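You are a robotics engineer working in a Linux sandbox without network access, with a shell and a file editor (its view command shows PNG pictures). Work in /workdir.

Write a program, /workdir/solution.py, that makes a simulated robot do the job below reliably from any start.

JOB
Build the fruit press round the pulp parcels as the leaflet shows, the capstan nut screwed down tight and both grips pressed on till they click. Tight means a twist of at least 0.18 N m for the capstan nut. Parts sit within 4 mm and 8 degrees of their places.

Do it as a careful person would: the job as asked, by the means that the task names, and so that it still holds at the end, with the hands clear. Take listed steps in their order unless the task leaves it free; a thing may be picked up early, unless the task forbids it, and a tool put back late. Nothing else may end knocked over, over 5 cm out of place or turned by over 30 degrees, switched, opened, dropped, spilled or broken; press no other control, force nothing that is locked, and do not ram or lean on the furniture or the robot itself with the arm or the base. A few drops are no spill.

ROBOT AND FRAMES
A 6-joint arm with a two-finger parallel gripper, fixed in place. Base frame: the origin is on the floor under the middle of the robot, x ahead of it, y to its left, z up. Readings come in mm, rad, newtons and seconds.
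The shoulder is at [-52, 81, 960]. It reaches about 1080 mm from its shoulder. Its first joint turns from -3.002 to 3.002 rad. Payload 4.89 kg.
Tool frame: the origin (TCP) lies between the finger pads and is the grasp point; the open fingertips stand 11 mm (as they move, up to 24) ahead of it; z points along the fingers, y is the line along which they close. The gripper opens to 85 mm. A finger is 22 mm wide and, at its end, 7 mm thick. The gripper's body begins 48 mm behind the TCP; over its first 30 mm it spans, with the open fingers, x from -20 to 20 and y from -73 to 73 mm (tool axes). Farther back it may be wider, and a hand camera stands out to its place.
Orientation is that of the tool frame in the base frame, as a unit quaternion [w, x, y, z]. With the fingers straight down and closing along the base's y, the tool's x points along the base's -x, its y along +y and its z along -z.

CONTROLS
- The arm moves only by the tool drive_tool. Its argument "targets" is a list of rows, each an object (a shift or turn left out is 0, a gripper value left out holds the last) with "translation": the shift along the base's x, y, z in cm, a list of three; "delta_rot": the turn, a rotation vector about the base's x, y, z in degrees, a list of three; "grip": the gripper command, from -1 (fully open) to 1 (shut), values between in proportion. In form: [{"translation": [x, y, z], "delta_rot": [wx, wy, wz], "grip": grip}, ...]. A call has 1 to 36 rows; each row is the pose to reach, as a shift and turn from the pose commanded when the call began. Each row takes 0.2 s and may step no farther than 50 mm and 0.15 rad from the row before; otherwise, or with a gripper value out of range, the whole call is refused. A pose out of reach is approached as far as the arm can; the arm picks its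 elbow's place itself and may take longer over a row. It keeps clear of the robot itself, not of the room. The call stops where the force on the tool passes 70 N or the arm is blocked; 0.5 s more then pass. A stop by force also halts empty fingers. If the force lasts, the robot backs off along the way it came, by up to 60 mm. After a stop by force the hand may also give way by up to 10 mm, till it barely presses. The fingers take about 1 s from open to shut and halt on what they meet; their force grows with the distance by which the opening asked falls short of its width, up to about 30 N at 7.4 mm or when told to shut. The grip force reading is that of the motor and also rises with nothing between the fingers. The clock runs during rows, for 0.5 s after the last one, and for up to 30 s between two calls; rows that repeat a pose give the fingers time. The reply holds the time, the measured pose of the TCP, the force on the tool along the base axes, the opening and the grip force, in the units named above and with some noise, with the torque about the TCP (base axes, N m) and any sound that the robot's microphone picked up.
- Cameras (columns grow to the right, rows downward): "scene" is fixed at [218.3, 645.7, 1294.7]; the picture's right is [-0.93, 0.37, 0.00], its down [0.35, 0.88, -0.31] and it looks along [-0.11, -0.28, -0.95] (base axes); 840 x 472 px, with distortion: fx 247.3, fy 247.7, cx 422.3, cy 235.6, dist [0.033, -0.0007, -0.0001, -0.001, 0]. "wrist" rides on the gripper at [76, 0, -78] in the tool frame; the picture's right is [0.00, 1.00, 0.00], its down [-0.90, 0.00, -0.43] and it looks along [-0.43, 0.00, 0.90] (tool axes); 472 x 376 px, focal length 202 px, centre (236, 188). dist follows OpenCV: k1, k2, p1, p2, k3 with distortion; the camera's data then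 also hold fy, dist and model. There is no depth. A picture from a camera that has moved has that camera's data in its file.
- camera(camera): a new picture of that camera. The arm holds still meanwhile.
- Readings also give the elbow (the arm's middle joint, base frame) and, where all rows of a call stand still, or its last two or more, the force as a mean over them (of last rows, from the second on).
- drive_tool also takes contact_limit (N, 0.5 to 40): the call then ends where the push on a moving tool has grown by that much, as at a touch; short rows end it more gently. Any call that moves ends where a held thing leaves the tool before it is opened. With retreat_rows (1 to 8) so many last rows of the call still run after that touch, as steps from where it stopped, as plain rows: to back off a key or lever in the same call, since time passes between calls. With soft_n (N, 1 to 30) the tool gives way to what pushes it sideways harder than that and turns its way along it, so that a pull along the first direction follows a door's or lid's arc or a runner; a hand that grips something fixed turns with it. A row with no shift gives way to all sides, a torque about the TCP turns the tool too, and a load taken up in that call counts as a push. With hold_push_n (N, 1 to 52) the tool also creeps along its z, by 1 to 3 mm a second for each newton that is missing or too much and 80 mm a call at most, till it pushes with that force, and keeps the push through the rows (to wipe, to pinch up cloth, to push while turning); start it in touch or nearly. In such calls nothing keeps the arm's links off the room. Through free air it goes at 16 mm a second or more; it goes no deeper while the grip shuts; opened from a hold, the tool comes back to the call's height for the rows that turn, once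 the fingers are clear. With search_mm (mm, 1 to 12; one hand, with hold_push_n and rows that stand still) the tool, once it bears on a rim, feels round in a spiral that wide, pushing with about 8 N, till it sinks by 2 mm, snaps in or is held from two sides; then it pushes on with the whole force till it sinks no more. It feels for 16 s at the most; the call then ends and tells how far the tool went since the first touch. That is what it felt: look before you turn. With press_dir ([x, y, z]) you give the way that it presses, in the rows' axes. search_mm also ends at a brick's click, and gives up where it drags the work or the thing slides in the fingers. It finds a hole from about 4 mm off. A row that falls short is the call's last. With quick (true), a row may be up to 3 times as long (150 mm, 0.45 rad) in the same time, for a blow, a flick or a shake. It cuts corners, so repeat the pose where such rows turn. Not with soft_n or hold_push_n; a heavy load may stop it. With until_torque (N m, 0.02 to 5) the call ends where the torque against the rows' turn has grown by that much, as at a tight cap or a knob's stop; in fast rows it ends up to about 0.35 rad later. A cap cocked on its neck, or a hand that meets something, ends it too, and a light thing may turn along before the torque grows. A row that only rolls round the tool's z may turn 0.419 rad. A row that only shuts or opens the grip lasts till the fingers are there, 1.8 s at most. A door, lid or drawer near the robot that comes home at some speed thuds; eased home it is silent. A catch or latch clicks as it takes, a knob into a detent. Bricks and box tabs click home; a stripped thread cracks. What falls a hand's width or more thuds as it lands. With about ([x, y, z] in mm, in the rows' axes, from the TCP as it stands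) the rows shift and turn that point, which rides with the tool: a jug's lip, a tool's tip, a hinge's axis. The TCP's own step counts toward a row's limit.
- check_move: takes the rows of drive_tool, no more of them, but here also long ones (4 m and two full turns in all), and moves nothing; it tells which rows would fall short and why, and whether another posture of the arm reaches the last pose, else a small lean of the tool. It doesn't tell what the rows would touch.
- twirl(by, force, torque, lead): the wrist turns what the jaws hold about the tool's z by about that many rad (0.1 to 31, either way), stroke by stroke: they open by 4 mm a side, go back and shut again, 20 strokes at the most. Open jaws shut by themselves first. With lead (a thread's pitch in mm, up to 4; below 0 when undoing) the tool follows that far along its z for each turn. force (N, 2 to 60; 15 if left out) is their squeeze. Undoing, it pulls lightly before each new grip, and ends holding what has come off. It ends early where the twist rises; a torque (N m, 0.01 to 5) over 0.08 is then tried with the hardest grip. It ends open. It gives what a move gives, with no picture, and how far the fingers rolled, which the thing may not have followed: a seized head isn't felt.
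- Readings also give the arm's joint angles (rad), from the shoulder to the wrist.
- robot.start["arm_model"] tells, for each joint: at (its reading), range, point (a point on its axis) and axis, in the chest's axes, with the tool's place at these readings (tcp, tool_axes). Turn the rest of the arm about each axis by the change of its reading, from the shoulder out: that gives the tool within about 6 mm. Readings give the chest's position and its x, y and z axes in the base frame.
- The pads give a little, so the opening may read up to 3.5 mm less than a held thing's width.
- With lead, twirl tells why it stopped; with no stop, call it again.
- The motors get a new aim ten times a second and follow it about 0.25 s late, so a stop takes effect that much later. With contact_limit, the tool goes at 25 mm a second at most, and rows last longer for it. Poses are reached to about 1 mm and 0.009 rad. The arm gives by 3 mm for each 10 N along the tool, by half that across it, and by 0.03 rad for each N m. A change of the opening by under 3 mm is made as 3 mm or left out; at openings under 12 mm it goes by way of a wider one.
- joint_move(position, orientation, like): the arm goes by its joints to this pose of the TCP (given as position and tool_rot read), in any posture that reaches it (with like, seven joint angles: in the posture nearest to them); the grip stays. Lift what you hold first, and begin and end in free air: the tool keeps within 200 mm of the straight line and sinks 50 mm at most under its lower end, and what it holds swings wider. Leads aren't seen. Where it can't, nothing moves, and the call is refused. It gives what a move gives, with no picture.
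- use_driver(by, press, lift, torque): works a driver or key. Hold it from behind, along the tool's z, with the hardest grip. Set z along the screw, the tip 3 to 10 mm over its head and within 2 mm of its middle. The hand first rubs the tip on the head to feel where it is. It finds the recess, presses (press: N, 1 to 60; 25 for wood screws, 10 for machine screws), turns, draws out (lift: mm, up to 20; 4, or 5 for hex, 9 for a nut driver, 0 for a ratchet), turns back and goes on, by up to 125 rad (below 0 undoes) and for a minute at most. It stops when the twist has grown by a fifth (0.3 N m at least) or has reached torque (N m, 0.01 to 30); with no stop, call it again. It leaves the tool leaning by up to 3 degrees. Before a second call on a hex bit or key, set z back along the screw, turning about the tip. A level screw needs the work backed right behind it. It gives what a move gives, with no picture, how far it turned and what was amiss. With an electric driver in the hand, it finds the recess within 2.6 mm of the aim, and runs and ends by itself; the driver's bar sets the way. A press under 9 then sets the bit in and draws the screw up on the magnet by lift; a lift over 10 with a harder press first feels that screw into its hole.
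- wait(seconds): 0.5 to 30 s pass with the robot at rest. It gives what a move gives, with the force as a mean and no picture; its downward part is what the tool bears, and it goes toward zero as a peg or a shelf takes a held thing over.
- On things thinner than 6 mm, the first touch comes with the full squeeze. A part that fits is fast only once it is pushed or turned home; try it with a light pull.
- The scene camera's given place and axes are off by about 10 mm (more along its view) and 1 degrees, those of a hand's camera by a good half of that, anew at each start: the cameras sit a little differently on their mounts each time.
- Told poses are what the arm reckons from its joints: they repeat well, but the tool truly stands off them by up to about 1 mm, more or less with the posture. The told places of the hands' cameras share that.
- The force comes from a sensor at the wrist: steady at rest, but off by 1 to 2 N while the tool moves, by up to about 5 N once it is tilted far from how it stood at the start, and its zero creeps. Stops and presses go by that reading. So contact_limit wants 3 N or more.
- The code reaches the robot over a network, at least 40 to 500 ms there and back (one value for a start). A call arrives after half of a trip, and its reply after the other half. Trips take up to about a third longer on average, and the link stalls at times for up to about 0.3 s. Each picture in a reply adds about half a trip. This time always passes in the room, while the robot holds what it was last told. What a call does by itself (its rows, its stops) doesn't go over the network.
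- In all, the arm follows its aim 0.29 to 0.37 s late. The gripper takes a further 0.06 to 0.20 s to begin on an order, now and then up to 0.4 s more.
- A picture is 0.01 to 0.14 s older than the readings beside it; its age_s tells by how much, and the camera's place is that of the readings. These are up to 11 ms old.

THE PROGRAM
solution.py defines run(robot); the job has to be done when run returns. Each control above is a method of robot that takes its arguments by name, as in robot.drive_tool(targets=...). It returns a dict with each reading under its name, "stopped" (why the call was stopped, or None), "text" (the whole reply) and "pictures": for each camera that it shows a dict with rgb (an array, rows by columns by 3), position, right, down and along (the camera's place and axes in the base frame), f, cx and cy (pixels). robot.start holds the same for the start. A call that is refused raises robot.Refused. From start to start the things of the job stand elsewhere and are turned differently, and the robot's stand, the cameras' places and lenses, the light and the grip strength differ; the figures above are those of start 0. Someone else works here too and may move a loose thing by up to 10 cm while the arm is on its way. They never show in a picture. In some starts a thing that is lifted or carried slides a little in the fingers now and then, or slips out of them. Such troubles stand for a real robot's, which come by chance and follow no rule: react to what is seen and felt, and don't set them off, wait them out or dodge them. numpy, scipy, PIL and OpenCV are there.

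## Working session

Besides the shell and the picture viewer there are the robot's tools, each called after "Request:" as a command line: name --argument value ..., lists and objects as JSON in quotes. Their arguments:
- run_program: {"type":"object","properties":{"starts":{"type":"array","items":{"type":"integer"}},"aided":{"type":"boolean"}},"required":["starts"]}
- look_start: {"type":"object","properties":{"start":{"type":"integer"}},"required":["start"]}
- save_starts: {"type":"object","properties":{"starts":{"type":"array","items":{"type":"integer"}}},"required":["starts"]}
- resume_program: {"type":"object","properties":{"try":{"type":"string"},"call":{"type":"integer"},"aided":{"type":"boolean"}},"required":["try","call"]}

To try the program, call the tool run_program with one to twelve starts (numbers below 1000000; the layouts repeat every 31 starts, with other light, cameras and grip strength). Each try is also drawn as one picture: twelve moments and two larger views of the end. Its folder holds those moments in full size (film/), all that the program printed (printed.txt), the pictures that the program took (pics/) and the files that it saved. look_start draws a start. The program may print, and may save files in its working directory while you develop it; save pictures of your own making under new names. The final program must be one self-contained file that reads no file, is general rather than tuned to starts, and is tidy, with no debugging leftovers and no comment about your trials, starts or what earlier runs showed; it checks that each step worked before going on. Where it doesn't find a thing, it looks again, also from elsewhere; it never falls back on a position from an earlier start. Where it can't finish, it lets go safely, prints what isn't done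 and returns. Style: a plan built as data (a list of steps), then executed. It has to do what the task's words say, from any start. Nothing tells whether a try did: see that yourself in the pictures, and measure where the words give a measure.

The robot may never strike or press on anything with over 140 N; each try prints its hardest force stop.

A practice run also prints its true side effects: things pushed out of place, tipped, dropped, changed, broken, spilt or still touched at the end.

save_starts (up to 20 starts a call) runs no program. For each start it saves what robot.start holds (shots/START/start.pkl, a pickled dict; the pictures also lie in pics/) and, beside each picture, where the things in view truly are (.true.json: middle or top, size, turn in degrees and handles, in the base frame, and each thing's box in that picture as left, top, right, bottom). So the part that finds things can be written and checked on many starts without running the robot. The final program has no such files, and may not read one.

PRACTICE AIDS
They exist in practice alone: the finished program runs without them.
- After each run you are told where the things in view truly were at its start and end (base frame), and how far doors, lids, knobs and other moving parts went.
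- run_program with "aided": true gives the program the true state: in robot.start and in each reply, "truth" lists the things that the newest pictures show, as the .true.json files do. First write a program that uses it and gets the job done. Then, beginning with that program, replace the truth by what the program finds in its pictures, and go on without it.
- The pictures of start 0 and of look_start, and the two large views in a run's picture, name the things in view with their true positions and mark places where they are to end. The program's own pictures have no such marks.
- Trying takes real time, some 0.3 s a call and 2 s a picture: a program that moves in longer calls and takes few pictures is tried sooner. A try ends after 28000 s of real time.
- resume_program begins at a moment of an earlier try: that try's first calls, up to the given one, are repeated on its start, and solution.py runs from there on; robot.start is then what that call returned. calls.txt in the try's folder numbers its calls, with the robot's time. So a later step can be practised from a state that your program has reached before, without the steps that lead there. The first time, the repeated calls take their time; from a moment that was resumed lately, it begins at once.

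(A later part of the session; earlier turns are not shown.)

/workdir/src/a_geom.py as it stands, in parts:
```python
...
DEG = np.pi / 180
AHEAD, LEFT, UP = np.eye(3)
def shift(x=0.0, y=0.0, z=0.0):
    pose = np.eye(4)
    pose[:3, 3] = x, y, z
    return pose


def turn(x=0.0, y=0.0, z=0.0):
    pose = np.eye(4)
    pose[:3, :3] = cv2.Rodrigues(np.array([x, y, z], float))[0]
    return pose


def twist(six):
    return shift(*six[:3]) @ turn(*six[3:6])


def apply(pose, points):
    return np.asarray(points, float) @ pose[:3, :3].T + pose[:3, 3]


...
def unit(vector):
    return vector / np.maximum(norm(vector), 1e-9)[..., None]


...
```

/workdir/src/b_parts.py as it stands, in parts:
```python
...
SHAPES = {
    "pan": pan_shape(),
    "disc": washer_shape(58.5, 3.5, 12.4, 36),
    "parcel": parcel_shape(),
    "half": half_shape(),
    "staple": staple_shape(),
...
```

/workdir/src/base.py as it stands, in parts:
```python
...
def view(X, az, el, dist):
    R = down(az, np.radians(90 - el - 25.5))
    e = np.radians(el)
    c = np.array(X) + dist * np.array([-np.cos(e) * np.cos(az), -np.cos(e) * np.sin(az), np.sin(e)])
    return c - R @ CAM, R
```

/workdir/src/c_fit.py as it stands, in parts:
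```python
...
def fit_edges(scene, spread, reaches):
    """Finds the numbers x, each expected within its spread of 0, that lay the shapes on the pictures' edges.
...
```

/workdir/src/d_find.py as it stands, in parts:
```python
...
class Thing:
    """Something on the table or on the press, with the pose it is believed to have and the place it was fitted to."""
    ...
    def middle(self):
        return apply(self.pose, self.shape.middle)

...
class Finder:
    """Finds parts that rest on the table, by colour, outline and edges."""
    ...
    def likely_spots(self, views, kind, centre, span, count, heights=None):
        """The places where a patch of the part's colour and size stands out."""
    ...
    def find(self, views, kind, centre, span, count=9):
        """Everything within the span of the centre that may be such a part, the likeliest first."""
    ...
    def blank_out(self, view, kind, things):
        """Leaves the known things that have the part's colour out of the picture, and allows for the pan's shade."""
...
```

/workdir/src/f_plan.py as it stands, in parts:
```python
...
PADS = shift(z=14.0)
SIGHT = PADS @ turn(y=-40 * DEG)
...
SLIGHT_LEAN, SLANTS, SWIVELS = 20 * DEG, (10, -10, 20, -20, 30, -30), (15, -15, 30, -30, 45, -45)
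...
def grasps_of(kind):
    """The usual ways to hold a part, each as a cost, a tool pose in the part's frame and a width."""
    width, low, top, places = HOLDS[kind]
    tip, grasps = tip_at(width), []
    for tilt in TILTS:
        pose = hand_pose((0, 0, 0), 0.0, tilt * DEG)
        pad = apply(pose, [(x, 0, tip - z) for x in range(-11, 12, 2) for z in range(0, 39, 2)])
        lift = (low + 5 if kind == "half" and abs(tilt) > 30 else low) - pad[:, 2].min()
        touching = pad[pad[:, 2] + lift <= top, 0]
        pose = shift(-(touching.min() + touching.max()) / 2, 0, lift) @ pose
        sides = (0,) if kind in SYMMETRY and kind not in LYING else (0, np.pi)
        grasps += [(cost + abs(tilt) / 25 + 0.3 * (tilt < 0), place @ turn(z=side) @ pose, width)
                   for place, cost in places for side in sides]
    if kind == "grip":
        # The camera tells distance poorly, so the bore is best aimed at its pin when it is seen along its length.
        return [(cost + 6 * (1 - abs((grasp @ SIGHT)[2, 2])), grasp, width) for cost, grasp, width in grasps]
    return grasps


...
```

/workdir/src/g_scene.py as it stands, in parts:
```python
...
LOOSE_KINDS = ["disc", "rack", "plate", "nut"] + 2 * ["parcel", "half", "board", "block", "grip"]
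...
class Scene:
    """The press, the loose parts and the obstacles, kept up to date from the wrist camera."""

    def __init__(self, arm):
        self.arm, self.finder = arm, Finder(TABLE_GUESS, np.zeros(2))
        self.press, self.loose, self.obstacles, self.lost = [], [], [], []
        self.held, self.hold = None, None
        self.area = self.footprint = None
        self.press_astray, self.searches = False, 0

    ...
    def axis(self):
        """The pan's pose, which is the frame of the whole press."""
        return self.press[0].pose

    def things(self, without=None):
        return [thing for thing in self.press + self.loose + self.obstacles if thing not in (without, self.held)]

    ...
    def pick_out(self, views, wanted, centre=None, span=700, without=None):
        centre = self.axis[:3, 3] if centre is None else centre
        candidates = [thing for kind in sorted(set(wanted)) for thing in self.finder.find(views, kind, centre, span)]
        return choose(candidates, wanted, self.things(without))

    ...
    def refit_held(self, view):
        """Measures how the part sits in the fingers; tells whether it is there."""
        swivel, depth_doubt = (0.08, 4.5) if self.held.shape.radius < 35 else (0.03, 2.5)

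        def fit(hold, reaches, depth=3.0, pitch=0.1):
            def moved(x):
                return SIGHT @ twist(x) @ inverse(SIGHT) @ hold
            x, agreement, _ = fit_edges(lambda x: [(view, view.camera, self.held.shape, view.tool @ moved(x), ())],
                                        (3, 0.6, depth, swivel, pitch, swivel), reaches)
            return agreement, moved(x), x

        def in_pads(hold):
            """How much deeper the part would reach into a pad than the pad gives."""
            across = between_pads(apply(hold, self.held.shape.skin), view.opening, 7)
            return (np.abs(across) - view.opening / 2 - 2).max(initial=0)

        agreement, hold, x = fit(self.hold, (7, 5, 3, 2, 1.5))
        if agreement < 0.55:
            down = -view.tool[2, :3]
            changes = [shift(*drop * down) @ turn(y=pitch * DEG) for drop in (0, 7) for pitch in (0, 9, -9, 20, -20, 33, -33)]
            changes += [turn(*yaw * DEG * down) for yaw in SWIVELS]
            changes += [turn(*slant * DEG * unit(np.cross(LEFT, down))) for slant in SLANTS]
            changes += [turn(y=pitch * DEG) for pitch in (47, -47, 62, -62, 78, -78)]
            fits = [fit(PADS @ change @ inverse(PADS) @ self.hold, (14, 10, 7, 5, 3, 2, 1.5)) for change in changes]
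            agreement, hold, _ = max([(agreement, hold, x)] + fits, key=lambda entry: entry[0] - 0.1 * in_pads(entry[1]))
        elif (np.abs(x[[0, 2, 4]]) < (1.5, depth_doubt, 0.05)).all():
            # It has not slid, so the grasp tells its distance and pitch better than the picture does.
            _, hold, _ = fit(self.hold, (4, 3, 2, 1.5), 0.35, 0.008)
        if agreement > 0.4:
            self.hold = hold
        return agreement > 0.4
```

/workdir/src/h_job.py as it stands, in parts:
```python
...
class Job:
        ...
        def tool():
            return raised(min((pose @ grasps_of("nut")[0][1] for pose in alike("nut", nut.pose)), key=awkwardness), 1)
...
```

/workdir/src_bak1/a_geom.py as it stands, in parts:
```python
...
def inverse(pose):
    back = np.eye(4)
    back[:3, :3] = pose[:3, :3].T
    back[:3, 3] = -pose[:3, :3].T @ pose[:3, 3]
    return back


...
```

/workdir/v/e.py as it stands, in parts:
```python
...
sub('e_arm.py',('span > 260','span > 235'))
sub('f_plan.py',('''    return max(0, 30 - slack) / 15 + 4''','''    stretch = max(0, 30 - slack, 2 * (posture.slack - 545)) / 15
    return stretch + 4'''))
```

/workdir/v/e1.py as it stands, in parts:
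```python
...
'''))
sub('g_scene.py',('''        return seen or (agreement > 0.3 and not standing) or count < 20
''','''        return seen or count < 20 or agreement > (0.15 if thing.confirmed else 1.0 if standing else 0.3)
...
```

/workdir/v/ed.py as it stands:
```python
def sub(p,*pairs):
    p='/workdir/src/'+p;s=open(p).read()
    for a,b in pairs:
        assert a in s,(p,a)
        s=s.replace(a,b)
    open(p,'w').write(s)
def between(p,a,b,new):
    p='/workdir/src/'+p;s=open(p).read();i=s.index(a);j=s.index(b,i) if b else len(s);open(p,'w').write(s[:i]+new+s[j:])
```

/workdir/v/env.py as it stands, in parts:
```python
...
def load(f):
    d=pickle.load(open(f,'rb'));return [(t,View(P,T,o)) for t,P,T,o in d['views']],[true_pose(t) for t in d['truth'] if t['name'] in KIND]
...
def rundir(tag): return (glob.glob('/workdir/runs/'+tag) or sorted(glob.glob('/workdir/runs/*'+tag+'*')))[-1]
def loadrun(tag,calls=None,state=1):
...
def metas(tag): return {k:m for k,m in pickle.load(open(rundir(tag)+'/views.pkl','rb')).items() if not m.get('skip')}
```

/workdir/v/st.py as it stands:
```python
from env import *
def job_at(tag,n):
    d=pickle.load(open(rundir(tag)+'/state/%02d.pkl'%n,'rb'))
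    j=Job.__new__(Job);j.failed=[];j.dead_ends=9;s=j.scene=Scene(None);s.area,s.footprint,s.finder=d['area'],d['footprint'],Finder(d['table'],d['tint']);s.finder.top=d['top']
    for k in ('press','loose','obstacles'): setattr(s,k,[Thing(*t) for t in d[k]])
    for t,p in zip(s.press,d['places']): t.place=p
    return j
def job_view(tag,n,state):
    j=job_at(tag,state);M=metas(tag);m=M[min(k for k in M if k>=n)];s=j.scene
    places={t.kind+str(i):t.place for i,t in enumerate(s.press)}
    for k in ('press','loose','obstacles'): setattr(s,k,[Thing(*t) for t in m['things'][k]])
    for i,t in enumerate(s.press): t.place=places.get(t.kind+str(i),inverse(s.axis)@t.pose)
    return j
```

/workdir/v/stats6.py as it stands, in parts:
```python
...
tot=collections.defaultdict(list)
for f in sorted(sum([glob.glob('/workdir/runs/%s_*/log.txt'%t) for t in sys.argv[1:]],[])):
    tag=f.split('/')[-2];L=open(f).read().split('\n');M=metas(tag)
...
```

View /workdir/v/t.png

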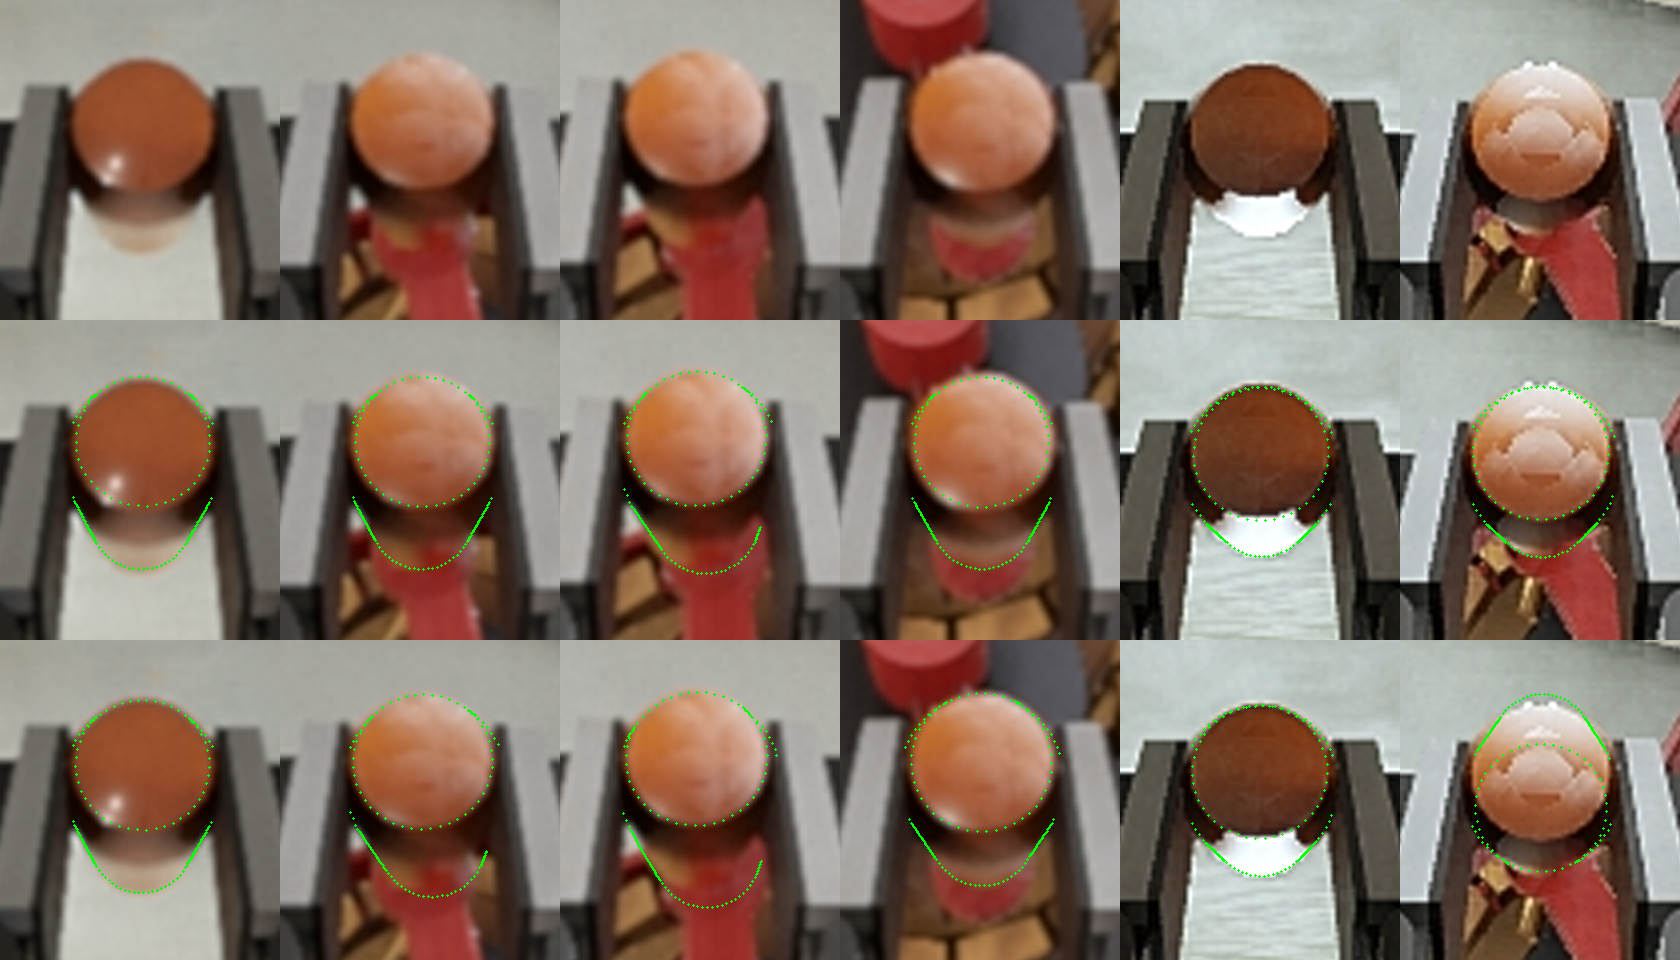

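```bash
cd /workdir/v; export OMP_NUM_THREADS=1; cat > t43.py <<'E'
from st import *
import re
out=[]
for f in sorted(sum([glob.glob('/workdir/runs/%s_*/log.txt'%t) for t in sys.argv[1:]],[])):
    tag=f.split('/')[-2];M=metas(tag);todo=[]
    for l in open(f):
        m=re.match(r'\[(\d+) .* held (\w+) (\w+) (\[.*\]) ag ([\d.]+) n \d+ fits (\d+)',l)
        if m and m[6]!='2': todo.append((max(k for k in M if k<=int(m[1])),m))
    if not todo: continue
    V,st=loadrun(tag,[n for n,_ in todo])
    for n,m in todo:
        v=V[n];h=M[n]['hold'];S=SHAPES[m[2]];sw=.08 if S.radius<35 else .03
        x,a0,_=fit_edges(lambda x:[(v,v.camera,S,v.tool@SIGHT@twist(x)@inverse(SIGHT)@h,())],(.7,.6,.35,.01,.008,.01),(3,2,1.5))
        print(tag[:3]+tag[9:],n,m[2],m[3][0],re.sub(r'\s+',' ',m[4]),'fits',m[6],'best',m[5],'same %.2f'%a0,'gain %.2f'%(float(m[5])-a0),flush=True)
E
python3 t43.py 037 040 047 048 > t43.txt; wc -l t43.txt; sort -k1,1 t43.txt | awk '{print $NF, $0}' | sort -n | cut -d' ' -f2- | awk '$NF<0.3' ; python3 - <<'E'
from st import *
for s in (1,7,8,9,10,11,12,13,14):
    d=pickle.load(open(rundir('048_start205')+'/state/%02d.pkl'%s,'rb'));print(s,[(k,apply(T,SHAPES[k].middle).round()[:2]) for k,T in d['loose'] if k in('grip','board')])
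E
```

```text
241 t43.txt
047271 151 staple T [-2.9 0.1 2.7] [0.1 5.8 0. ] fits 1 best 0.62 same 0.78 gain -0.16
037105 160 staple T [-1.5 0. 1.6] [ 0.1 4. -0.4] fits 1 best 0.69 same 0.79 gain -0.10
048207 236 board T [ 0.4 -0.2 1.3] [ 0.2 2.3 -0. ] fits 33 best 0.48 same 0.58 gain -0.10
040154 244 staple T [-1.5 0.1 0.6] [0.4 3. 0.7] fits 1 best 0.60 same 0.69 gain -0.09
048200 192 staple T [-1.6 -0.1 1.5] [-0.6 3.9 -0. ] fits 1 best 0.65 same 0.73 gain -0.08
037105 177 staple T [-1.5 0.2 1.7] [ 0.6 4.5 -0.1] fits 1 best 0.71 same 0.78 gain -0.07
048201 80 parcel T [ 0.5 -0.4 1.6] [ 1.8 -3.4 -0.5] fits 1 best 0.66 same 0.73 gain -0.07
048271 138 staple T [ 0.9 -0.2 -0.4] [ 0.3 -2.9 0.4] fits 1 best 0.72 same 0.79 gain -0.07
037116 62 parcel T [-0.5 -0.1 -2.2] [-0.2 1.2 0.7] fits 1 best 0.55 same 0.61 gain -0.06
047276 154 staple T [-2.2 -0.2 2.2] [-0.3 3.3 -0.2] fits 1 best 0.79 same 0.84 gain -0.05
040136 227 block T [-3.7 -0.1 0.9] [-0.1 4.2 0.1] fits 1 best 0.81 same 0.85 gain -0.04
040158 279 staple T [-2.2 -0. 3.3] [-0.1 6.7 0.4] fits 1 best 0.71 same 0.75 gain -0.04
037118 155 staple T [ 3.5 -0.2 -3. ] [ 0.3 -6.2 0.6] fits 1 best 0.61 same 0.63 gain -0.02
037129 348 nut T [ 0.2 0. -0.8] [-0.2 -0.6 0.1] fits 33 best 0.51 same 0.52 gain -0.01
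047258 273 block T [0.1 0.1 1.3] [ 0.2 -2.9 0.7] fits 1 best 0.59 same 0.60 gain -0.01
048200 327 grip T [ 0.6 0. -1.8] [ 0. -2.9 -0.2] fits 1 best 0.57 same 0.58 gain -0.01
037110 243 block T [1.9 0.2 0.6] [ 0.2 -1.4 0.3] fits 1 best 0.68 same 0.68 gain -0.00
037120 180 staple T [-1.6 -0.2 2. ] [0.5 0.8 0.4] fits 1 best 0.87 same 0.87 gain -0.00
037118 259 nut T [ 0.5 0.2 -0.8] [-0.3 0.6 0.1] fits 33 best 0.48 same 0.48 gain 0.00
047275 122 half T [ 0.1 -0. -0.2] [ 0.2 -0. 0. ] fits 33 best 0.55 same 0.55 gain 0.00
047275 179 half T [-0.7 -0. 0.9] [0.3 0.1 0.5] fits 33 best 0.46 same 0.46 gain 0.00
047275 321 nut T [-0.9 0.3 -0.1] [-0.4 -0.7 0. ] fits 33 best 0.49 same 0.49 gain 0.00
047275 323 nut T [ 0.4 0.4 -0.4] [0.2 0.4 0.3] fits 33 best 0.52 same 0.52 gain 0.00
048207 64 disc T [ 0.2 -1.5 0.2] [9.9 0.2 9.6] fits 33 best 0.47 same 0.47 gain 0.00
048275 303 nut T [0.1 0.4 0.1] [-0.5 -0.5 -0.1] fits 33 best 0.50 same 0.50 gain 0.00
037101 56 disc T [-0. -0.1 -0.4] [-0.4 -0.1 0.1] fits 33 best 0.54 same 0.53 gain 0.01
040154 347 nut T [ 0.5 0.2 -0.4] [ 0.3 -0.5 0.2] fits 33 best 0.52 same 0.51 gain 0.01
040158 206 parcel T [-0.9 -0.8 -1.2] [ 0.8 0.6 -0.5] fits 1 best 0.69 same 0.68 gain 0.01
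040158 404 nut T [ 0.7 -0.3 -0.5] [ 0.1 -0.5 -0. ] fits 33 best 0.54 same 0.53 gain 0.01
040158 406 nut T [ 0.3 0.2 -0.3] [-0.5 0.4 0.1] fits 33 best 0.53 same 0.52 gain 0.01
047270 145 half T [ 0.1 -0. 0.4] [-0. 0.2 0.1] fits 33 best 0.53 same 0.52 gain 0.01
047270 163 half T [ 0.4 0. -0.9] [-0.4 -0.1 -0.2] fits 33 best 0.55 same 0.54 gain 0.01
047270 276 block T [1.2 0. 1.9] [ 0.3 -1.8 -0.1] fits 1 best 0.78 same 0.77 gain 0.01
047270 295 block T [ 1. -0.1 2.2] [-0.3 -2. -0. ] fits 1 best 0.79 same 0.78 gain 0.01
047270 327 nut T [ 0.4 -0.2 -0.2] [ 0.4 -0.5 -0.1] fits 33 best 0.51 same 0.50 gain 0.01
047270 74 disc T [ 0.2 -1.6 -0.1] [10. 0.1 9.5] fits 33 best 0.44 same 0.43 gain 0.01
047275 62 disc T [-0.4 1.4 0.8] [-10.1 -0.9 -9.5] fits 33 best 0.56 same 0.55 gain 0.01
048202 233 block T [1.7 0.1 1.6] [-0. -2.1 0.2] fits 1 best 0.67 same 0.66 gain 0.01
048275 121 half T [ 0.1 -0. -0.3] [ 0.2 -0. 0.1] fits 33 best 0.55 same 0.54 gain 0.01
037124 239 staple T [-1.8 0.3 1.9] [ 0.2 0.1 -0.5] fits 1 best 0.81 same 0.79 gain 0.02
040160 299 nut T [ 2.1 -0. -2.2] [-0.3 -0.2 0.1] fits 1 best 0.57 same 0.55 gain 0.02
047275 248 board T [0.2 0.3 0.4] [ 0.2 -0.5 0.3] fits 33 best 0.54 same 0.52 gain 0.02
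047275 304 plate T [-0.4 -0.7 0.4] [-10.4 -0.3 -43.6] fits 33 best 0.57 same 0.55 gain 0.02
048202 160 staple T [ 2.9 0.4 -2.7] [-0.4 -7.1 0.2] fits 1 best 0.76 same 0.74 gain 0.02
048202 213 board T [ 0.1 0.8 -0.3] [ 0.1 -0.6 0.8] fits 33 best 0.53 same 0.51 gain 0.02
048202 282 nut T [1. 0.5 0.3] [-0.3 -0.6 -0.1] fits 33 best 0.51 same 0.49 gain 0.02
048203 327 nut T [-0.3 0.3 0.5] [-0.7 -0.2 0.1] fits 33 best 0.53 same 0.51 gain 0.02
048207 217 staple T [-2.9 0.1 0.8] [-0.6 2.4 -0.1] fits 1 best 0.57 same 0.55 gain 0.02
048275 62 disc T [-0.7 0.2 1. ] [-0.1 -1.1 0.2] fits 33 best 0.55 same 0.53 gain 0.02
037101 179 staple T [-1.3 0. 2.7] [ 0.3 0.6 -0.1] fits 1 best 0.79 same 0.76 gain 0.03
037105 98 parcel T [-0.4 -0.5 0.7] [-0.4 3.5 -1. ] fits 1 best 0.73 same 0.70 gain 0.03
037118 170 board T [-1. -0.2 0.9] [-0.3 0. 0. ] fits 33 best 0.54 same 0.51 gain 0.03
047270 329 nut T [ 0.8 -0.2 -1.1] [0.1 0. 0.2] fits 33 best 0.47 same 0.44 gain 0.03
048207 340 nut T [ 0.6 0.2 -0.2] [-0. -0.7 0.1] fits 33 best 0.50 same 0.47 gain 0.03
048241 91 parcel T [ 0.4 -0.6 -0.2] [-0.1 0.1 -0.1] fits 33 best 0.54 same 0.51 gain 0.03
037108 191 staple T [-2.5 0. 2.4] [-1. 4.1 -1.1] fits 1 best 0.70 same 0.66 gain 0.04
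037110 98 parcel T [-0.2 0.6 -0. ] [0.2 2.9 1.6] fits 1 best 0.56 same 0.52 gain 0.04
037118 208 block T [ 1.4 -0.2 1.3] [ 0.4 -1.5 -0.3] fits 1 best 0.69 same 0.65 gain 0.04
040148 157 staple T [ 2.3 -0.1 -2.2] [ 1. -0.3 1.5] fits 1 best 0.81 same 0.77 gain 0.04
047271 134 staple T [ 0.7 -0.3 -0.6] [-1. -5.2 -0.9] fits 1 best 0.83 same 0.79 gain 0.04
048271 80 parcel T [-1. -0.5 0.7] [-0.3 3.3 -0.6] fits 1 best 0.62 same 0.58 gain 0.04
048298 326 grip T [-0.1 -0.1 0. ] [ 0.6 -0.7 0.3] fits 33 best 0.74 same 0.70 gain 0.04
047258 104 parcel T [-0.6 0.5 -0.7] [-0.7 1. -0.1] fits 33 best 0.55 same 0.50 gain 0.05
047271 153 staple T [ 0.9 0.4 -0.5] [ 0.4 -3.6 0.7] fits 1 best 0.75 same 0.70 gain 0.05
047298 80 parcel T [-0.5 -0.4 -0. ] [-0.2 3.7 -0.8] fits 1 best 0.71 same 0.66 gain 0.05
048206 80 parcel T [-1.8 -0.1 -0.3] [0.1 0.3 0. ] fits 1 best 0.71 same 0.66 gain 0.05
037102 134 staple T [-1.9 0.1 1.5] [-0.4 3.8 -0.3] fits 1 best 0.61 same 0.55 gain 0.06
048202 195 board T [-0.4 0.7 1.1] [0.2 0.4 0.6] fits 33 best 0.55 same 0.49 gain 0.06
048275 305 nut T [ 0.3 0.1 -0.2] [-0.9 0.3 0.1] fits 33 best 0.50 same 0.44 gain 0.06
037105 179 staple T [ 0.7 -0.4 -0. ] [-0.6 -3.9 -0. ] fits 1 best 0.82 same 0.75 gain 0.07
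040155 77 parcel T [-0.7 -0.9 1. ] [-0.7 4.4 -1. ] fits 1 best 0.68 same 0.61 gain 0.07
047271 80 parcel T [-0.5 -0.5 0.6] [-0.4 3.4 -0.6] fits 1 best 0.61 same 0.54 gain 0.07
047288 321 grip T [ 0.4 -0.2 -3.1] [ 0.6 0.2 -0.7] fits 1 best 0.94 same 0.87 gain 0.07
048202 98 parcel T [-1.2 -0. -0.9] [0.9 0.6 0.2] fits 1 best 0.74 same 0.67 gain 0.07
048275 178 staple T [ 1.6 0.2 -1. ] [-0.5 -7.4 -0.2] fits 1 best 0.59 same 0.52 gain 0.07
040139 128 parcel T [-0.5 0.6 0.8] [0.4 3.2 0.5] fits 1 best 0.85 same 0.77 gain 0.08
047271 308 nut T [ 2. -0.3 -2.2] [ 0.2 0.3 -0.2] fits 1 best 0.55 same 0.47 gain 0.08
047271 337 grip T [-1.2 -0. -0.4] [-0.2 -3.4 0.6] fits 1 best 0.81 same 0.73 gain 0.08
048200 299 nut T [0.3 0.1 2.3] [ 0.6 0.8 -0.2] fits 33 best 0.52 same 0.44 gain 0.08
048205 98 parcel T [-0.8 0.5 0.4] [0.4 4. 0.3] fits 1 best 0.77 same 0.69 gain 0.08
037102 80 parcel T [-2.1 -0.5 0.1] [ 0.6 0.7 -0.4] fits 1 best 0.69 same 0.60 gain 0.09
037129 207 staple T [ 1.1 -0.1 -0.4] [-0.8 -5.8 -0.3] fits 1 best 0.68 same 0.59 gain 0.09
037129 241 board F [-0. 0. 0.] [0. 0. 0.] fits 33 best 0.22 same 0.13 gain 0.09
047291 244 block T [-1.3 -0.2 -1.6] [-0.1 2.1 0. ] fits 1 best 0.80 same 0.71 gain 0.09
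048201 101 parcel T [-0.8 0.6 0.7] [0.3 4. 0.7] fits 1 best 0.73 same 0.64 gain 0.09
048202 284 nut T [ 1.2 0.2 -1.6] [0.6 0.7 0.2] fits 33 best 0.52 same 0.43 gain 0.09
048202 377 grip T [ 1.6 0.1 -2.8] [-0.1 3. -0.2] fits 1 best 0.58 same 0.49 gain 0.09
048204 134 staple T [-2.9 0.1 0.9] [-0.4 1.5 0. ] fits 1 best 0.76 same 0.67 gain 0.09
037101 164 staple T [ 1.6 0. -2.2] [ 0.2 -1.4 0.3] fits 1 best 0.88 same 0.78 gain 0.10
037129 226 staple T [-2.6 -0.1 1.1] [-1.1 5.7 -1.5] fits 1 best 0.69 same 0.59 gain 0.10
047291 81 parcel T [-1. -0.6 0.6] [-0.4 3.2 -1.1] fits 1 best 0.72 same 0.62 gain 0.10
048271 362 grip T [-0.4 0.1 -2.2] [ 0.7 0.7 -1. ] fits 1 best 0.87 same 0.77 gain 0.10
048275 342 grip T [ 1.2 -0.1 -1.8] [-1.1 1.5 -2.8] fits 33 best 0.60 same 0.50 gain 0.10
047213 102 parcel T [-0.8 -0.3 0.3] [ 0. 3.5 -0.5] fits 1 best 0.72 same 0.61 gain 0.11
047213 213 staple T [ 0.4 0.2 -2. ] [1.4 2.9 0.6] fits 1 best 0.77 same 0.66 gain 0.11
047241 538 grip T [-1.8 0. 2. ] [0.5 2.1 1.2] fits 1 best 0.85 same 0.74 gain 0.11
047258 292 block T [-0.4 -0. 0.3] [-0.3 0.9 0.2] fits 33 best 0.59 same 0.48 gain 0.11
047271 330 grip T [-1.6 0.1 2.1] [-0.7 -6.8 0.3] fits 1 best 0.73 same 0.62 gain 0.11
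048205 323 grip T [-3.5 -0. 6. ] [ 0.1 29.3 0.1] fits 33 best 0.63 same 0.52 gain 0.11
037124 80 parcel T [ 0.3 -0.4 0.4] [-0.3 3.3 -0.7] fits 1 best 0.78 same 0.66 gain 0.12
037127 100 parcel T [-0.8 0.4 0.4] [0.4 4.3 0.5] fits 1 best 0.70 same 0.58 gain 0.12
040138 98 parcel T [ 0.9 0.2 -0.6] [ 0.1 -0.1 0.1] fits 33 best 0.54 same 0.42 gain 0.12
040143 80 parcel T [-1. -0.1 0.9] [ 0.4 4.1 -0.7] fits 1 best 0.81 same 0.69 gain 0.12
040150 100 parcel T [ 0.3 -0.5 -0.1] [-0.3 3.9 -0.6] fits 1 best 0.73 same 0.61 gain 0.12
047241 80 parcel T [-0.6 0.4 0.3] [0.2 4. 0.6] fits 1 best 0.71 same 0.59 gain 0.12
047270 205 staple T [-2.5 0. 1.7] [-0.2 0.2 -0.7] fits 1 best 0.65 same 0.53 gain 0.12
047275 195 staple T [ 2.6 -0.1 -2.2] [-2.1 -7.2 -0.7] fits 1 best 0.57 same 0.45 gain 0.12
048298 80 parcel T [-0.6 -0.3 0.4] [-0.1 3.7 -0.6] fits 1 best 0.73 same 0.61 gain 0.12
037102 153 staple T [-2.5 0.3 2.1] [ 0.4 7.2 -0. ] fits 1 best 0.69 same 0.56 gain 0.13
037120 80 parcel T [-1. -0.2 0.3] [ 0.1 3.5 -0.6] fits 1 best 0.66 same 0.53 gain 0.13
037129 224 staple T [ 0.2 0.1 -0. ] [-0.5 -3.7 0.2] fits 1 best 0.57 same 0.44 gain 0.13
040136 84 parcel T [ 0. -0.3 0.6] [-0.2 3.2 -0.1] fits 1 best 0.79 same 0.66 gain 0.13
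040143 154 staple T [-0.4 0.2 -0.7] [0.8 3. 0.4] fits 1 best 0.79 same 0.66 gain 0.13
040150 160 staple T [-1.7 0.1 2.1] [-0.8 -0.6 -0.7] fits 1 best 0.77 same 0.64 gain 0.13
040160 193 staple T [-3.4 -0.2 2.3] [-0.8 8. -0.3] fits 1 best 0.69 same 0.56 gain 0.13
048241 72 parcel T [-0.3 0.4 0.4] [0.1 3.9 0.9] fits 1 best 0.70 same 0.57 gain 0.13
048202 101 parcel T [ 0.4 0. -0.4] [-1.2 1.1 -2.3] fits 33 best 0.48 same 0.34 gain 0.14
048275 80 parcel T [-1. -0.1 0.4] [ 0.2 3.4 -0.3] fits 1 best 0.60 same 0.46 gain 0.14
048298 320 grip T [ 0.2 0.3 -2.6] [-3.8 -5.9 -0.4] fits 33 best 0.55 same 0.41 gain 0.14
040143 98 parcel T [-1.2 0.7 -0.2] [0.3 5.1 1.2] fits 1 best 0.76 same 0.61 gain 0.15
040148 139 half T [1.3 0. 1.9] [0.4 0.5 0. ] fits 1 best 0.72 same 0.57 gain 0.15
040158 350 block T [-0.2 0.7 -2.4] [ 0.6 -1.1 -0.5] fits 1 best 0.64 same 0.49 gain 0.15
047213 80 parcel T [-1.5 0.9 0.9] [0.9 5.1 0.7] fits 1 best 0.71 same 0.56 gain 0.15
047275 102 parcel T [-0.3 -0.2 0.6] [ 0.1 4. -0.3] fits 1 best 0.64 same 0.49 gain 0.15
048200 194 staple T [ 2.7 0. -1.9] [ 0.6 -4.7 0.8] fits 1 best 0.74 same 0.59 gain 0.15
048205 80 parcel T [-0.6 -0.7 0.7] [-0.6 4.5 -0.9] fits 1 best 0.79 same 0.64 gain 0.15
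048206 298 block T [-4.1 0.1 4. ] [-0.6 -8.7 0.5] fits 33 best 0.50 same 0.35 gain 0.15
037118 136 staple T [-1.7 -0.1 2.7] [-1. -0.5 -2.5] fits 1 best 0.71 same 0.55 gain 0.16
037129 378 grip T [ 2. 0.2 -2.7] [-0.4 0.7 0.1] fits 1 best 0.77 same 0.61 gain 0.16
047231 62 parcel T [-1.3 0.5 0.5] [0.2 3.9 0.7] fits 1 best 0.67 same 0.51 gain 0.16
047275 80 parcel T [-0.8 0.8 -0.1] [0.7 3.9 1. ] fits 1 best 0.66 same 0.50 gain 0.16
048200 211 board T [0.6 0. 1.7] [-0.2 2.9 0.2] fits 1 best 0.64 same 0.48 gain 0.16
048200 323 grip T [ 2.8 -0.5 -3.5] [-11.8 -0.6 4. ] fits 33 best 0.65 same 0.49 gain 0.16
048204 151 staple T [-3.6 0.1 1.8] [-1.2 2.6 -0.5] fits 1 best 0.67 same 0.51 gain 0.16
048275 374 grip T [ 4.1 0.9 -5.1] [ 9.7 0.8 -4.3] fits 33 best 0.55 same 0.39 gain 0.16
048298 98 parcel T [-0.4 0.9 0. ] [0.9 4.1 0.8] fits 1 best 0.75 same 0.59 gain 0.16
037101 162 staple T [-2.4 -0.2 3.9] [-0.2 1.5 -0.1] fits 1 best 0.82 same 0.65 gain 0.17
037101 72 parcel T [-0.8 0.3 1.6] [ 0.2 4.7 -0.1] fits 1 best 0.70 same 0.53 gain 0.17
037102 282 grip T [ 2. 0. -2.7] [-0.3 1.6 0.4] fits 1 best 0.75 same 0.58 gain 0.17
040132 81 parcel T [-0.4 0.5 1.8] [0.2 4.2 0.3] fits 1 best 0.81 same 0.64 gain 0.17
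040138 340 grip T [ 1.2 -0.2 -3.5] [-0.8 1.6 -0.1] fits 1 best 0.84 same 0.67 gain 0.17
040138 62 parcel T [-1.7 0.5 0.4] [0.2 4.4 0.5] fits 1 best 0.68 same 0.51 gain 0.17
040154 111 parcel T [-1.6 -0.9 -0.6] [8.8 3. 3.2] fits 33 best 0.66 same 0.49 gain 0.17
047241 640 grip T [-2.4 -0.2 3.2] [ 0.9 -1.6 2.1] fits 1 best 0.87 same 0.70 gain 0.17
037101 93 parcel T [-1.2 0.2 0.1] [-0. 4.6 0.3] fits 1 best 0.78 same 0.60 gain 0.18
037110 171 staple T [ 0.9 0.2 -1.6] [ 0. -3.1 0.9] fits 1 best 0.69 same 0.51 gain 0.18
040136 62 parcel T [-1.8 -0.7 0.7] [-0.5 3.8 -0.7] fits 1 best 0.68 same 0.50 gain 0.18
040138 116 parcel T [-1.7 -0.5 0.8] [-0. 4. -1.1] fits 1 best 0.65 same 0.47 gain 0.18
047213 211 staple T [-2.4 -0.1 3. ] [ 0. -0.3 -1.9] fits 1 best 0.69 same 0.51 gain 0.18
047258 365 grip T [-1.5 0.2 2.1] [ 0.1 -0.1 0. ] fits 1 best 0.90 same 0.72 gain 0.18
047270 90 parcel T [-2.6 -1. 0.1] [ 0.8 -0.7 -1.2] fits 1 best 0.72 same 0.54 gain 0.18
048200 428 grip T [ 3.4 -0. -3.9] [ 0.3 2. -0.2] fits 1 best 0.64 same 0.46 gain 0.18
037108 119 parcel T [0.5 0.9 0.2] [0.5 5.6 1.3] fits 33 best 0.64 same 0.45 gain 0.19
037108 193 staple T [ 2.1 0.2 -1.3] [-0.3 -4.5 -0.1] fits 1 best 0.71 same 0.52 gain 0.19
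040139 372 grip T [-0.7 0. 1.1] [-0.2 -5.6 0.1] fits 1 best 0.88 same 0.69 gain 0.19
047258 221 staple T [-1.5 0. 0.2] [0.5 5. 1.1] fits 1 best 0.75 same 0.56 gain 0.19
048200 62 parcel T [-0.3 0.5 0.5] [0.3 4.3 0.8] fits 1 best 0.64 same 0.45 gain 0.19
037120 98 parcel T [-1.5 0.9 0.6] [0.8 5. 0.9] fits 1 best 0.75 same 0.55 gain 0.20
037127 103 parcel T [ 1.2 -0.6 0.5] [ 9.6 1.9 -1. ] fits 33 best 0.74 same 0.54 gain 0.20
040160 324 grip T [ 2.2 -0.1 -2.9] [1.3 0.2 0.3] fits 1 best 0.69 same 0.49 gain 0.20
047275 448 grip T [ 1.8 0.1 -2.3] [-0.4 2.1 0.6] fits 1 best 0.65 same 0.45 gain 0.20
048271 172 board T [ 0.4 -0.1 1.3] [ 0.7 2.9 -0. ] fits 1 best 0.69 same 0.49 gain 0.20
048275 98 parcel T [-0.8 0.9 -0.3] [0.7 4.3 1.1] fits 1 best 0.65 same 0.45 gain 0.20
037106 80 parcel T [-0.8 0.7 0.9] [0.4 5.6 1.2] fits 1 best 0.75 same 0.54 gain 0.21
037116 80 parcel T [-1.6 -0.6 0.9] [-0.3 5.2 -1. ] fits 1 best 0.65 same 0.44 gain 0.21
037118 153 staple T [-3. 0.1 4.1] [-0.8 1.8 -0.5] fits 1 best 0.61 same 0.40 gain 0.21
037129 152 parcel T [ 0.8 0.6 -0.2] [0.6 4. 0.8] fits 1 best 0.56 same 0.35 gain 0.21
037129 98 parcel T [1.1 0.2 0.3] [ -0.2 -65.2 -0.6] fits 33 best 0.44 same 0.23 gain 0.21
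040148 155 staple T [ 0.1 -0.1 -1.3] [-0.8 -3.7 -1.4] fits 1 best 0.73 same 0.52 gain 0.21
040148 80 parcel T [-0.1 0.6 0.3] [0.5 4.4 0. ] fits 1 best 0.71 same 0.50 gain 0.21
040154 92 parcel T [-0.1 -0.4 0.6] [-0.1 5.7 -1.3] fits 1 best 0.64 same 0.43 gain 0.21
047241 710 grip T [ 0. -0.2 2.7] [ 0.1 -2. 0.1] fits 1 best 0.90 same 0.69 gain 0.21
047270 185 staple T [ 1.1 0.1 -1.5] [ 1.1 -7.6 -0.4] fits 1 best 0.72 same 0.51 gain 0.21
037120 178 staple T [ 1.2 0.4 -3.4] [-0.3 -4.8 -1.1] fits 1 best 0.66 same 0.44 gain 0.22
037129 209 staple T [0. 0.1 3.3] [ 0.5 3.2 -0.5] fits 1 best 0.74 same 0.52 gain 0.22
040148 328 grip T [-0.3 -0. 2.9] [-1.2 -3.7 0.8] fits 1 best 0.93 same 0.71 gain 0.22
048203 241 board T [-0.4 0.3 2.3] [-0.5 -3.4 -0.6] fits 1 best 0.74 same 0.52 gain 0.22
048298 322 grip T [ 2.1 -0.1 -0.5] [0.2 8.4 0.7] fits 33 best 0.70 same 0.48 gain 0.22
040132 62 parcel T [-0.3 0.5 0.9] [0. 4.4 0.8] fits 1 best 0.82 same 0.59 gain 0.23
040154 142 parcel T [-3.8 0.8 3.4] [-1.2 -0.2 1. ] fits 1 best 0.59 same 0.36 gain 0.23
040160 191 staple T [-0.5 -0.1 -0.2] [-0.2 -5.6 -0.2] fits 1 best 0.64 same 0.41 gain 0.23
047270 169 half T [ 3.1 -0. -0.1] [ 0.2 2.5 -0.6] fits 33 best 0.54 same 0.31 gain 0.23
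048206 396 grip T [ 3.1 -0.2 -3.6] [ 0.8 0.8 -0.8] fits 1 best 0.87 same 0.64 gain 0.23
048207 199 staple T [ 0.8 0.2 -1.4] [-0.4 -7.6 0.1] fits 1 best 0.81 same 0.58 gain 0.23
037106 62 parcel T [-2.1 -0.4 0.3] [ 0.1 4.2 -0.8] fits 1 best 0.68 same 0.44 gain 0.24
047224 102 parcel T [-0.1 1. 1.4] [0.7 5.1 0.8] fits 1 best 0.82 same 0.58 gain 0.24
047231 98 parcel T [-1.8 0.4 2. ] [ 1.6 -0.5 1.1] fits 1 best 0.73 same 0.49 gain 0.24
047241 459 grip T [ 2.3 -0. -2.8] [-0.4 1.1 0.6] fits 1 best 0.81 same 0.57 gain 0.24
047271 176 board T [ 0.1 -0. 0.7] [-0.5 -4.7 0.5] fits 1 best 0.57 same 0.33 gain 0.24
047291 190 board T [-0.3 -0.3 1.9] [ 0. -3.6 0.2] fits 1 best 0.88 same 0.64 gain 0.24
047291 62 parcel T [-1.9 -0.8 0.4] [-0.4 3.7 -1. ] fits 1 best 0.71 same 0.47 gain 0.24
048203 115 parcel T [-0. -0.2 -0.1] [-0.1 4.5 0.2] fits 1 best 0.67 same 0.43 gain 0.24
037118 62 parcel T [-0.2 -0.6 0.7] [-0.3 4.9 -1. ] fits 1 best 0.65 same 0.40 gain 0.25
037124 309 block T [-0.4 -0.1 0.8] [-0. 3.1 0.1] fits 1 best 0.95 same 0.70 gain 0.25
040160 98 parcel T [-3.1 0.6 3.3] [ 2.2 3.3 -0.4] fits 33 best 0.54 same 0.29 gain 0.25
048207 80 parcel T [ 0.2 0.8 -0.2] [0.8 4.1 0.7] fits 1 best 0.60 same 0.35 gain 0.25
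037110 154 staple T [ 0.9 0. -0.7] [-0.5 -6. -0.1] fits 1 best 0.72 same 0.46 gain 0.26
037118 225 block T [ 0.2 -0. 2.4] [-0.1 2.2 -0.2] fits 1 best 0.73 same 0.47 gain 0.26
047275 347 grip T [-1.9 -0.1 2.2] [ 0.8 -0.5 -0.7] fits 1 best 0.90 same 0.64 gain 0.26
047241 348 grip T [ 2.5 0. -3. ] [-0.2 1.2 0.5] fits 1 best 0.78 same 0.51 gain 0.27
047258 201 staple T [-0.1 0.2 -1.3] [ 0.2 -3.9 0.2] fits 1 best 0.74 same 0.47 gain 0.27
047276 80 parcel T [-1.7 1. 1.1] [0.8 5.8 1. ] fits 1 best 0.84 same 0.57 gain 0.27
048203 330 nut T [0.9 0.1 3.1] [ 0.5 -0.1 0.1] fits 1 best 0.65 same 0.38 gain 0.27
048203 98 parcel T [-0.8 1. -0.1] [1. 5.3 0.8] fits 1 best 0.62 same 0.35 gain 0.27
037105 162 staple T [-0.1 0.4 1.4] [ 0.1 -3.3 -0.2] fits 1 best 0.91 same 0.63 gain 0.28
047241 437 grip T [-2.4 -0.2 4.1] [-0. 1.1 0.9] fits 1 best 0.93 same 0.65 gain 0.28
040155 95 parcel T [-1.5 -1.1 1.2] [-1.1 5.6 -0.6] fits 1 best 0.78 same 0.49 gain 0.29
040160 173 staple T [ 0.2 -0.2 -1.3] [ 0.4 -6.1 0. ] fits 1 best 0.72 same 0.43 gain 0.29
047241 396 grip T [ 0. -0.2 3.1] [ 1.7 -2. -0.5] fits 1 best 0.88 same 0.59 gain 0.29
047258 219 staple T [-0.5 -0. -0.9] [-1.1 -5.8 -1.1] fits 1 best 0.75 same 0.46 gain 0.29
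047298 100 parcel T [-0. 0.8 -0.3] [0.9 4. 0.7] fits 1 best 0.68 same 0.39 gain 0.29
048200 406 grip T [-0.6 -0.2 1.5] [ 0.5 -3.4 0.6] fits 1 best 0.75 same 0.46 gain 0.29
1 [('board', array([ 285., -610.])), ('grip', array([ 369., -535.])), ('grip', array([ 202., -600.]))]
7 [('board', array([ 285., -610.])), ('grip', array([ 342., -719.])), ('grip', array([ 202., -600.]))]
8 [('board', array([ 285., -610.])), ('grip', array([ 342., -719.])), ('grip', array([ 202., -600.]))]
9 [('grip', array([ 342., -719.])), ('grip', array([ 202., -600.]))]
10 [('grip', array([ 342., -719.])), ('grip', array([ 202., -600.]))]
11 [('grip', array([ 342., -719.])), ('grip', array([ 202., -600.]))]
12 [('grip', array([ 342., -719.])), ('grip', array([ 202., -600.]))]
13 [('grip', array([ 342., -719.])), ('grip', array([ 202., -600.]))]
14 [('grip', array([ 342., -719.])), ('grip', array([ 202., -600.]))]
```

```bash
cd /workdir/v; export OMP_NUM_THREADS=1; python3 - <<'E'
from ed import *
between('g_scene.py','''        swivel, depth_doubt =''','''        def fit(hold''','''        # The outline of a small part tells little, so it takes more to believe that it has moved.
        swivel, depth_doubt, margin = (0.08, 6.0, 0.18) if self.held.shape.radius < 35 else (0.03, 2.5, 0.0)

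''')
between('g_scene.py','''        agreement, hold, x = fit(self.hold, (7, 5, 3, 2, 1.5))''','''        if agreement > 0.4:
            self.hold''','''        agreement, hold, x = fit(self.hold, (7, 5, 3, 2, 1.5))
        if (np.abs(x[[0, 2, 4]]) < (1.5, depth_doubt, 0.05)).all():
            # It has not slid, so the grasp tells its distance and pitch better than the picture does.
            _, hold, _ = fit(self.hold, (4, 3, 2, 1.5), 0.35, 0.008)
        if agreement < 0.55:
            down = -view.tool[2, :3]
            changes = [shift(*drop * down) @ turn(y=pitch * DEG) for drop in (0, 7) for pitch in (0, 9, -9, 20, -20, 33, -33)]
            changes += [turn(*yaw * DEG * down) for yaw in SWIVELS]
            changes += [turn(*slant * DEG * unit(np.cross(LEFT, down))) for slant in SLANTS]
            changes += [turn(y=pitch * DEG) for pitch in (47, -47, 62, -62, 78, -78)]
            fits = [fit(PADS @ change @ inverse(PADS) @ self.hold, (14, 10, 7, 5, 3, 2, 1.5)) for change in changes]
            better, moved_hold, _ = max(fits, key=lambda entry: entry[0] - 0.1 * in_pads(entry[1]))
            if better - 0.1 * in_pads(moved_hold) > agreement - 0.1 * in_pads(hold) + margin * (agreement > 0.4):
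                agreement, hold = better, moved_hold
''')
sub('f_plan.py',('''        # The camera tells distance poorly, so the bore is best aimed at its pin when it is seen along its length.
        return [(cost + 6 * (1 - abs((grasp @ SIGHT)[2, 2])), grasp, width) for cost, grasp, width in grasps]
''','''        # A grip is best measured at a slant: side on, its distance is in doubt, and end on, its foot hardly shows.
        slants = [np.arcsin(abs((grasp @ SIGHT)[2, 2])) / DEG for _, grasp, _ in grasps]
        return [(cost + abs(slant - 45) / 10, grasp, width) for slant, (cost, grasp, width) in zip(slants, grasps)]
'''))
E
cat > t44.py <<'E'
from st import *
tag=sys.argv[1]
M=metas(tag);V,st=loadrun(tag,[n for n in M if n<56]);sc=Scene(None);sc.finder=F=Finder(st['table'],st['tint']);F.top=st['top'];sc.press=[Thing(*st['press'][0])];sc.obstacles=[Thing(*t) for t in st['obstacles'] if t[0]=='leaflet']
vs=[v for v in V.values() if v.meta['things'] and v.meta['things']['press']];print(len(vs))
for views in (vs[:10],vs):
    print(F.likely_spots(views,'board',sc.axis[:3,3],700,9).round())
    print([(t.middle.round()[:2],round(t.score,2)) for t in F.find(views,'board',sc.axis[:3,3],700)])
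found=sc.pick_out(vs[:10],LOOSE_KINDS);print(len(found))
for v in vs[:10]: F.blank_out(v,'board',sc.things()+[t for t in found if t.kind!='rack'])
print([(t.middle.round()[:2],round(t.score,2)) for t in F.find(vs[:10],'board',sc.axis[:3,3],700)])
E
python3 t44.py 048_start205; cat ../src/c_fit.py | sed -n 1,75p
```

```text
19
[[ 142. -839.  760.]
 [ 295. -614.  760.]
 [ 718. -545.  760.]
 [ 628. -443.  760.]
 [ 850. -347.  760.]
 [ 751. -119.  760.]
 [ 382. -797.  760.]]
[(array([ 286., -610.]), np.float64(1.18))]
[[ 142. -836.  760.]
 [ 295. -611.  760.]
 [ 718. -545.  760.]
 [ 628. -443.  760.]
 [ 844. -350.  760.]
 [ 742. -122.  760.]
 [ 382. -797.  760.]]
[(array([ 285., -610.]), np.float64(1.19))]
13
[(array([ 322., -673.]), np.float64(1.11))]


# ---------------------------------------------------------------- fitting shapes to pictures

DIMMEST = 108.0


def burnt_out(picture):
    """The share of a picture that is plain white."""
    return (picture["rgb"].min(-1) > 247).mean()


class View:
    """A wrist picture, brightened if it is dim, with the told place of its camera and the state of the hand."""

    def __init__(self, picture, tool, opening):
        self.rgb = cv2.convertScaleAbs(np.ascontiguousarray(picture["rgb"]), alpha=max(1.0, DIMMEST / picture["rgb"].mean()))
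        self.focal, self.centre = picture["f"], np.array([picture["cx"], picture["cy"]]) - 0.5
        self.told = shift(*picture["position"])
        axes = np.c_[picture["right"], picture["down"], picture["along"]]
        self.told[:3, :3] = Rotation.from_matrix(axes).as_matrix()
        self.camera, self.tool, self.opening = self.told, tool, opening
        self.hand = Shape(hand_solids(opening)[:10], step=50)
        mix = np.array([[0.3, 0.5, 0.2], [0.8, -0.8, 0], [0, 0.6, -0.6]], np.float32)
        self.tones = self.rgb.astype(np.float32) @ mix.T
        self.maps = {}

    def project(self, points, camera=None):
        local = apply(inverse(self.camera if camera is None else camera), points)
        return local[..., :2] / np.maximum(local[..., 2:], 1.0) * self.focal + self.centre

    def inside(self, pixels, margin=3):
        return ((pixels > margin) & (pixels < np.array(self.rgb.shape[1::-1]) - 1 - margin)).all(-1)

    def on_level(self, pixels, z):
        """Where the rays through these pixels meet the level plane at height z."""
        flat = (np.asarray(pixels, float) - self.centre) / self.focal
        rays = np.concatenate([flat, np.ones_like(flat[..., :1])], -1) @ self.camera[:3, :3].T
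        return self.camera[:3, 3] + rays * (z - self.camera[2, 3]) / np.minimum(rays[..., 2:], -1e-3)

    def visible(self, shape, pose, others=()):
        """Indices of the shape's edge points that this picture should show."""
        eye = self.camera[:3, 3]
        index = shape.edges_facing(apply(inverse(pose), eye))
        index = index[self.inside(self.project(apply(pose, shape.points[index])))]
        screens = [(shape, pose, -0.15), (self.hand, self.tool, 1.2)] + [(*other, 0.3) for other in others]
        for screen, place, swell in screens:
            points = apply(inverse(place) @ pose, shape.points[index])
            index = index[~screen.hides(apply(inverse(place), eye), points, swell)]
        return index

    def find_edges(self, points, tangents, reach):
        """Looks across each expected edge; gives the best edge's pixel, the normal and the edge's contrast."""
        pixels = self.project(points)
        along = self.project(points + 0.5 * tangents) - pixels
        foreshortened = norm(along) < 0.1 * self.focal / norm(points - self.camera[:3, 3])
        along /= norm(along)[:, None] + 1e-9
        normals = along[:, ::-1] * (1, -1)
        offsets = np.arange(-np.ceil(reach) - 1.5, np.ceil(reach) + 1.6, 0.5)
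        grid = pixels[:, None] + offsets[:, None] * normals[:, None]
        profile = sum(cv2.remap(self.tones, (grid + side * along[:, None]).astype(np.float32), None,
                                cv2.INTER_CUBIC, borderMode=cv2.BORDER_REPLICATE) for side in (-1, 0, 1)) / 3
        slope = norm(profile[:, 2:] - profile[:, :-2])
        before, here, after = slope[:, :-2], slope[:, 1:-1], slope[:, 2:]
        offsets = offsets[2:-2]
        merit = np.where((here >= before) & (here > after), np.sqrt(here), 0) * np.exp(-(offsets / reach) ** 2)
        best = (np.arange(len(points)), merit.argmax(1))
        bend = np.minimum(before[best] - 2 * here[best] + after[best], -1e-6)
        offset = offsets[best[1]] + np.clip(0.25 * (before[best] - after[best]) / bend, -0.5, 0.5)
        contrast = np.where((merit[best] > 0) & ~foreshortened, here[best], 0)
        return pixels + offset[:, None] * normals, normals, contrast


def fit_edges(scene, spread, reaches):
    """Finds the numbers x, each expected within its spread of 0, that lay the shapes on the pictures' edges.
```

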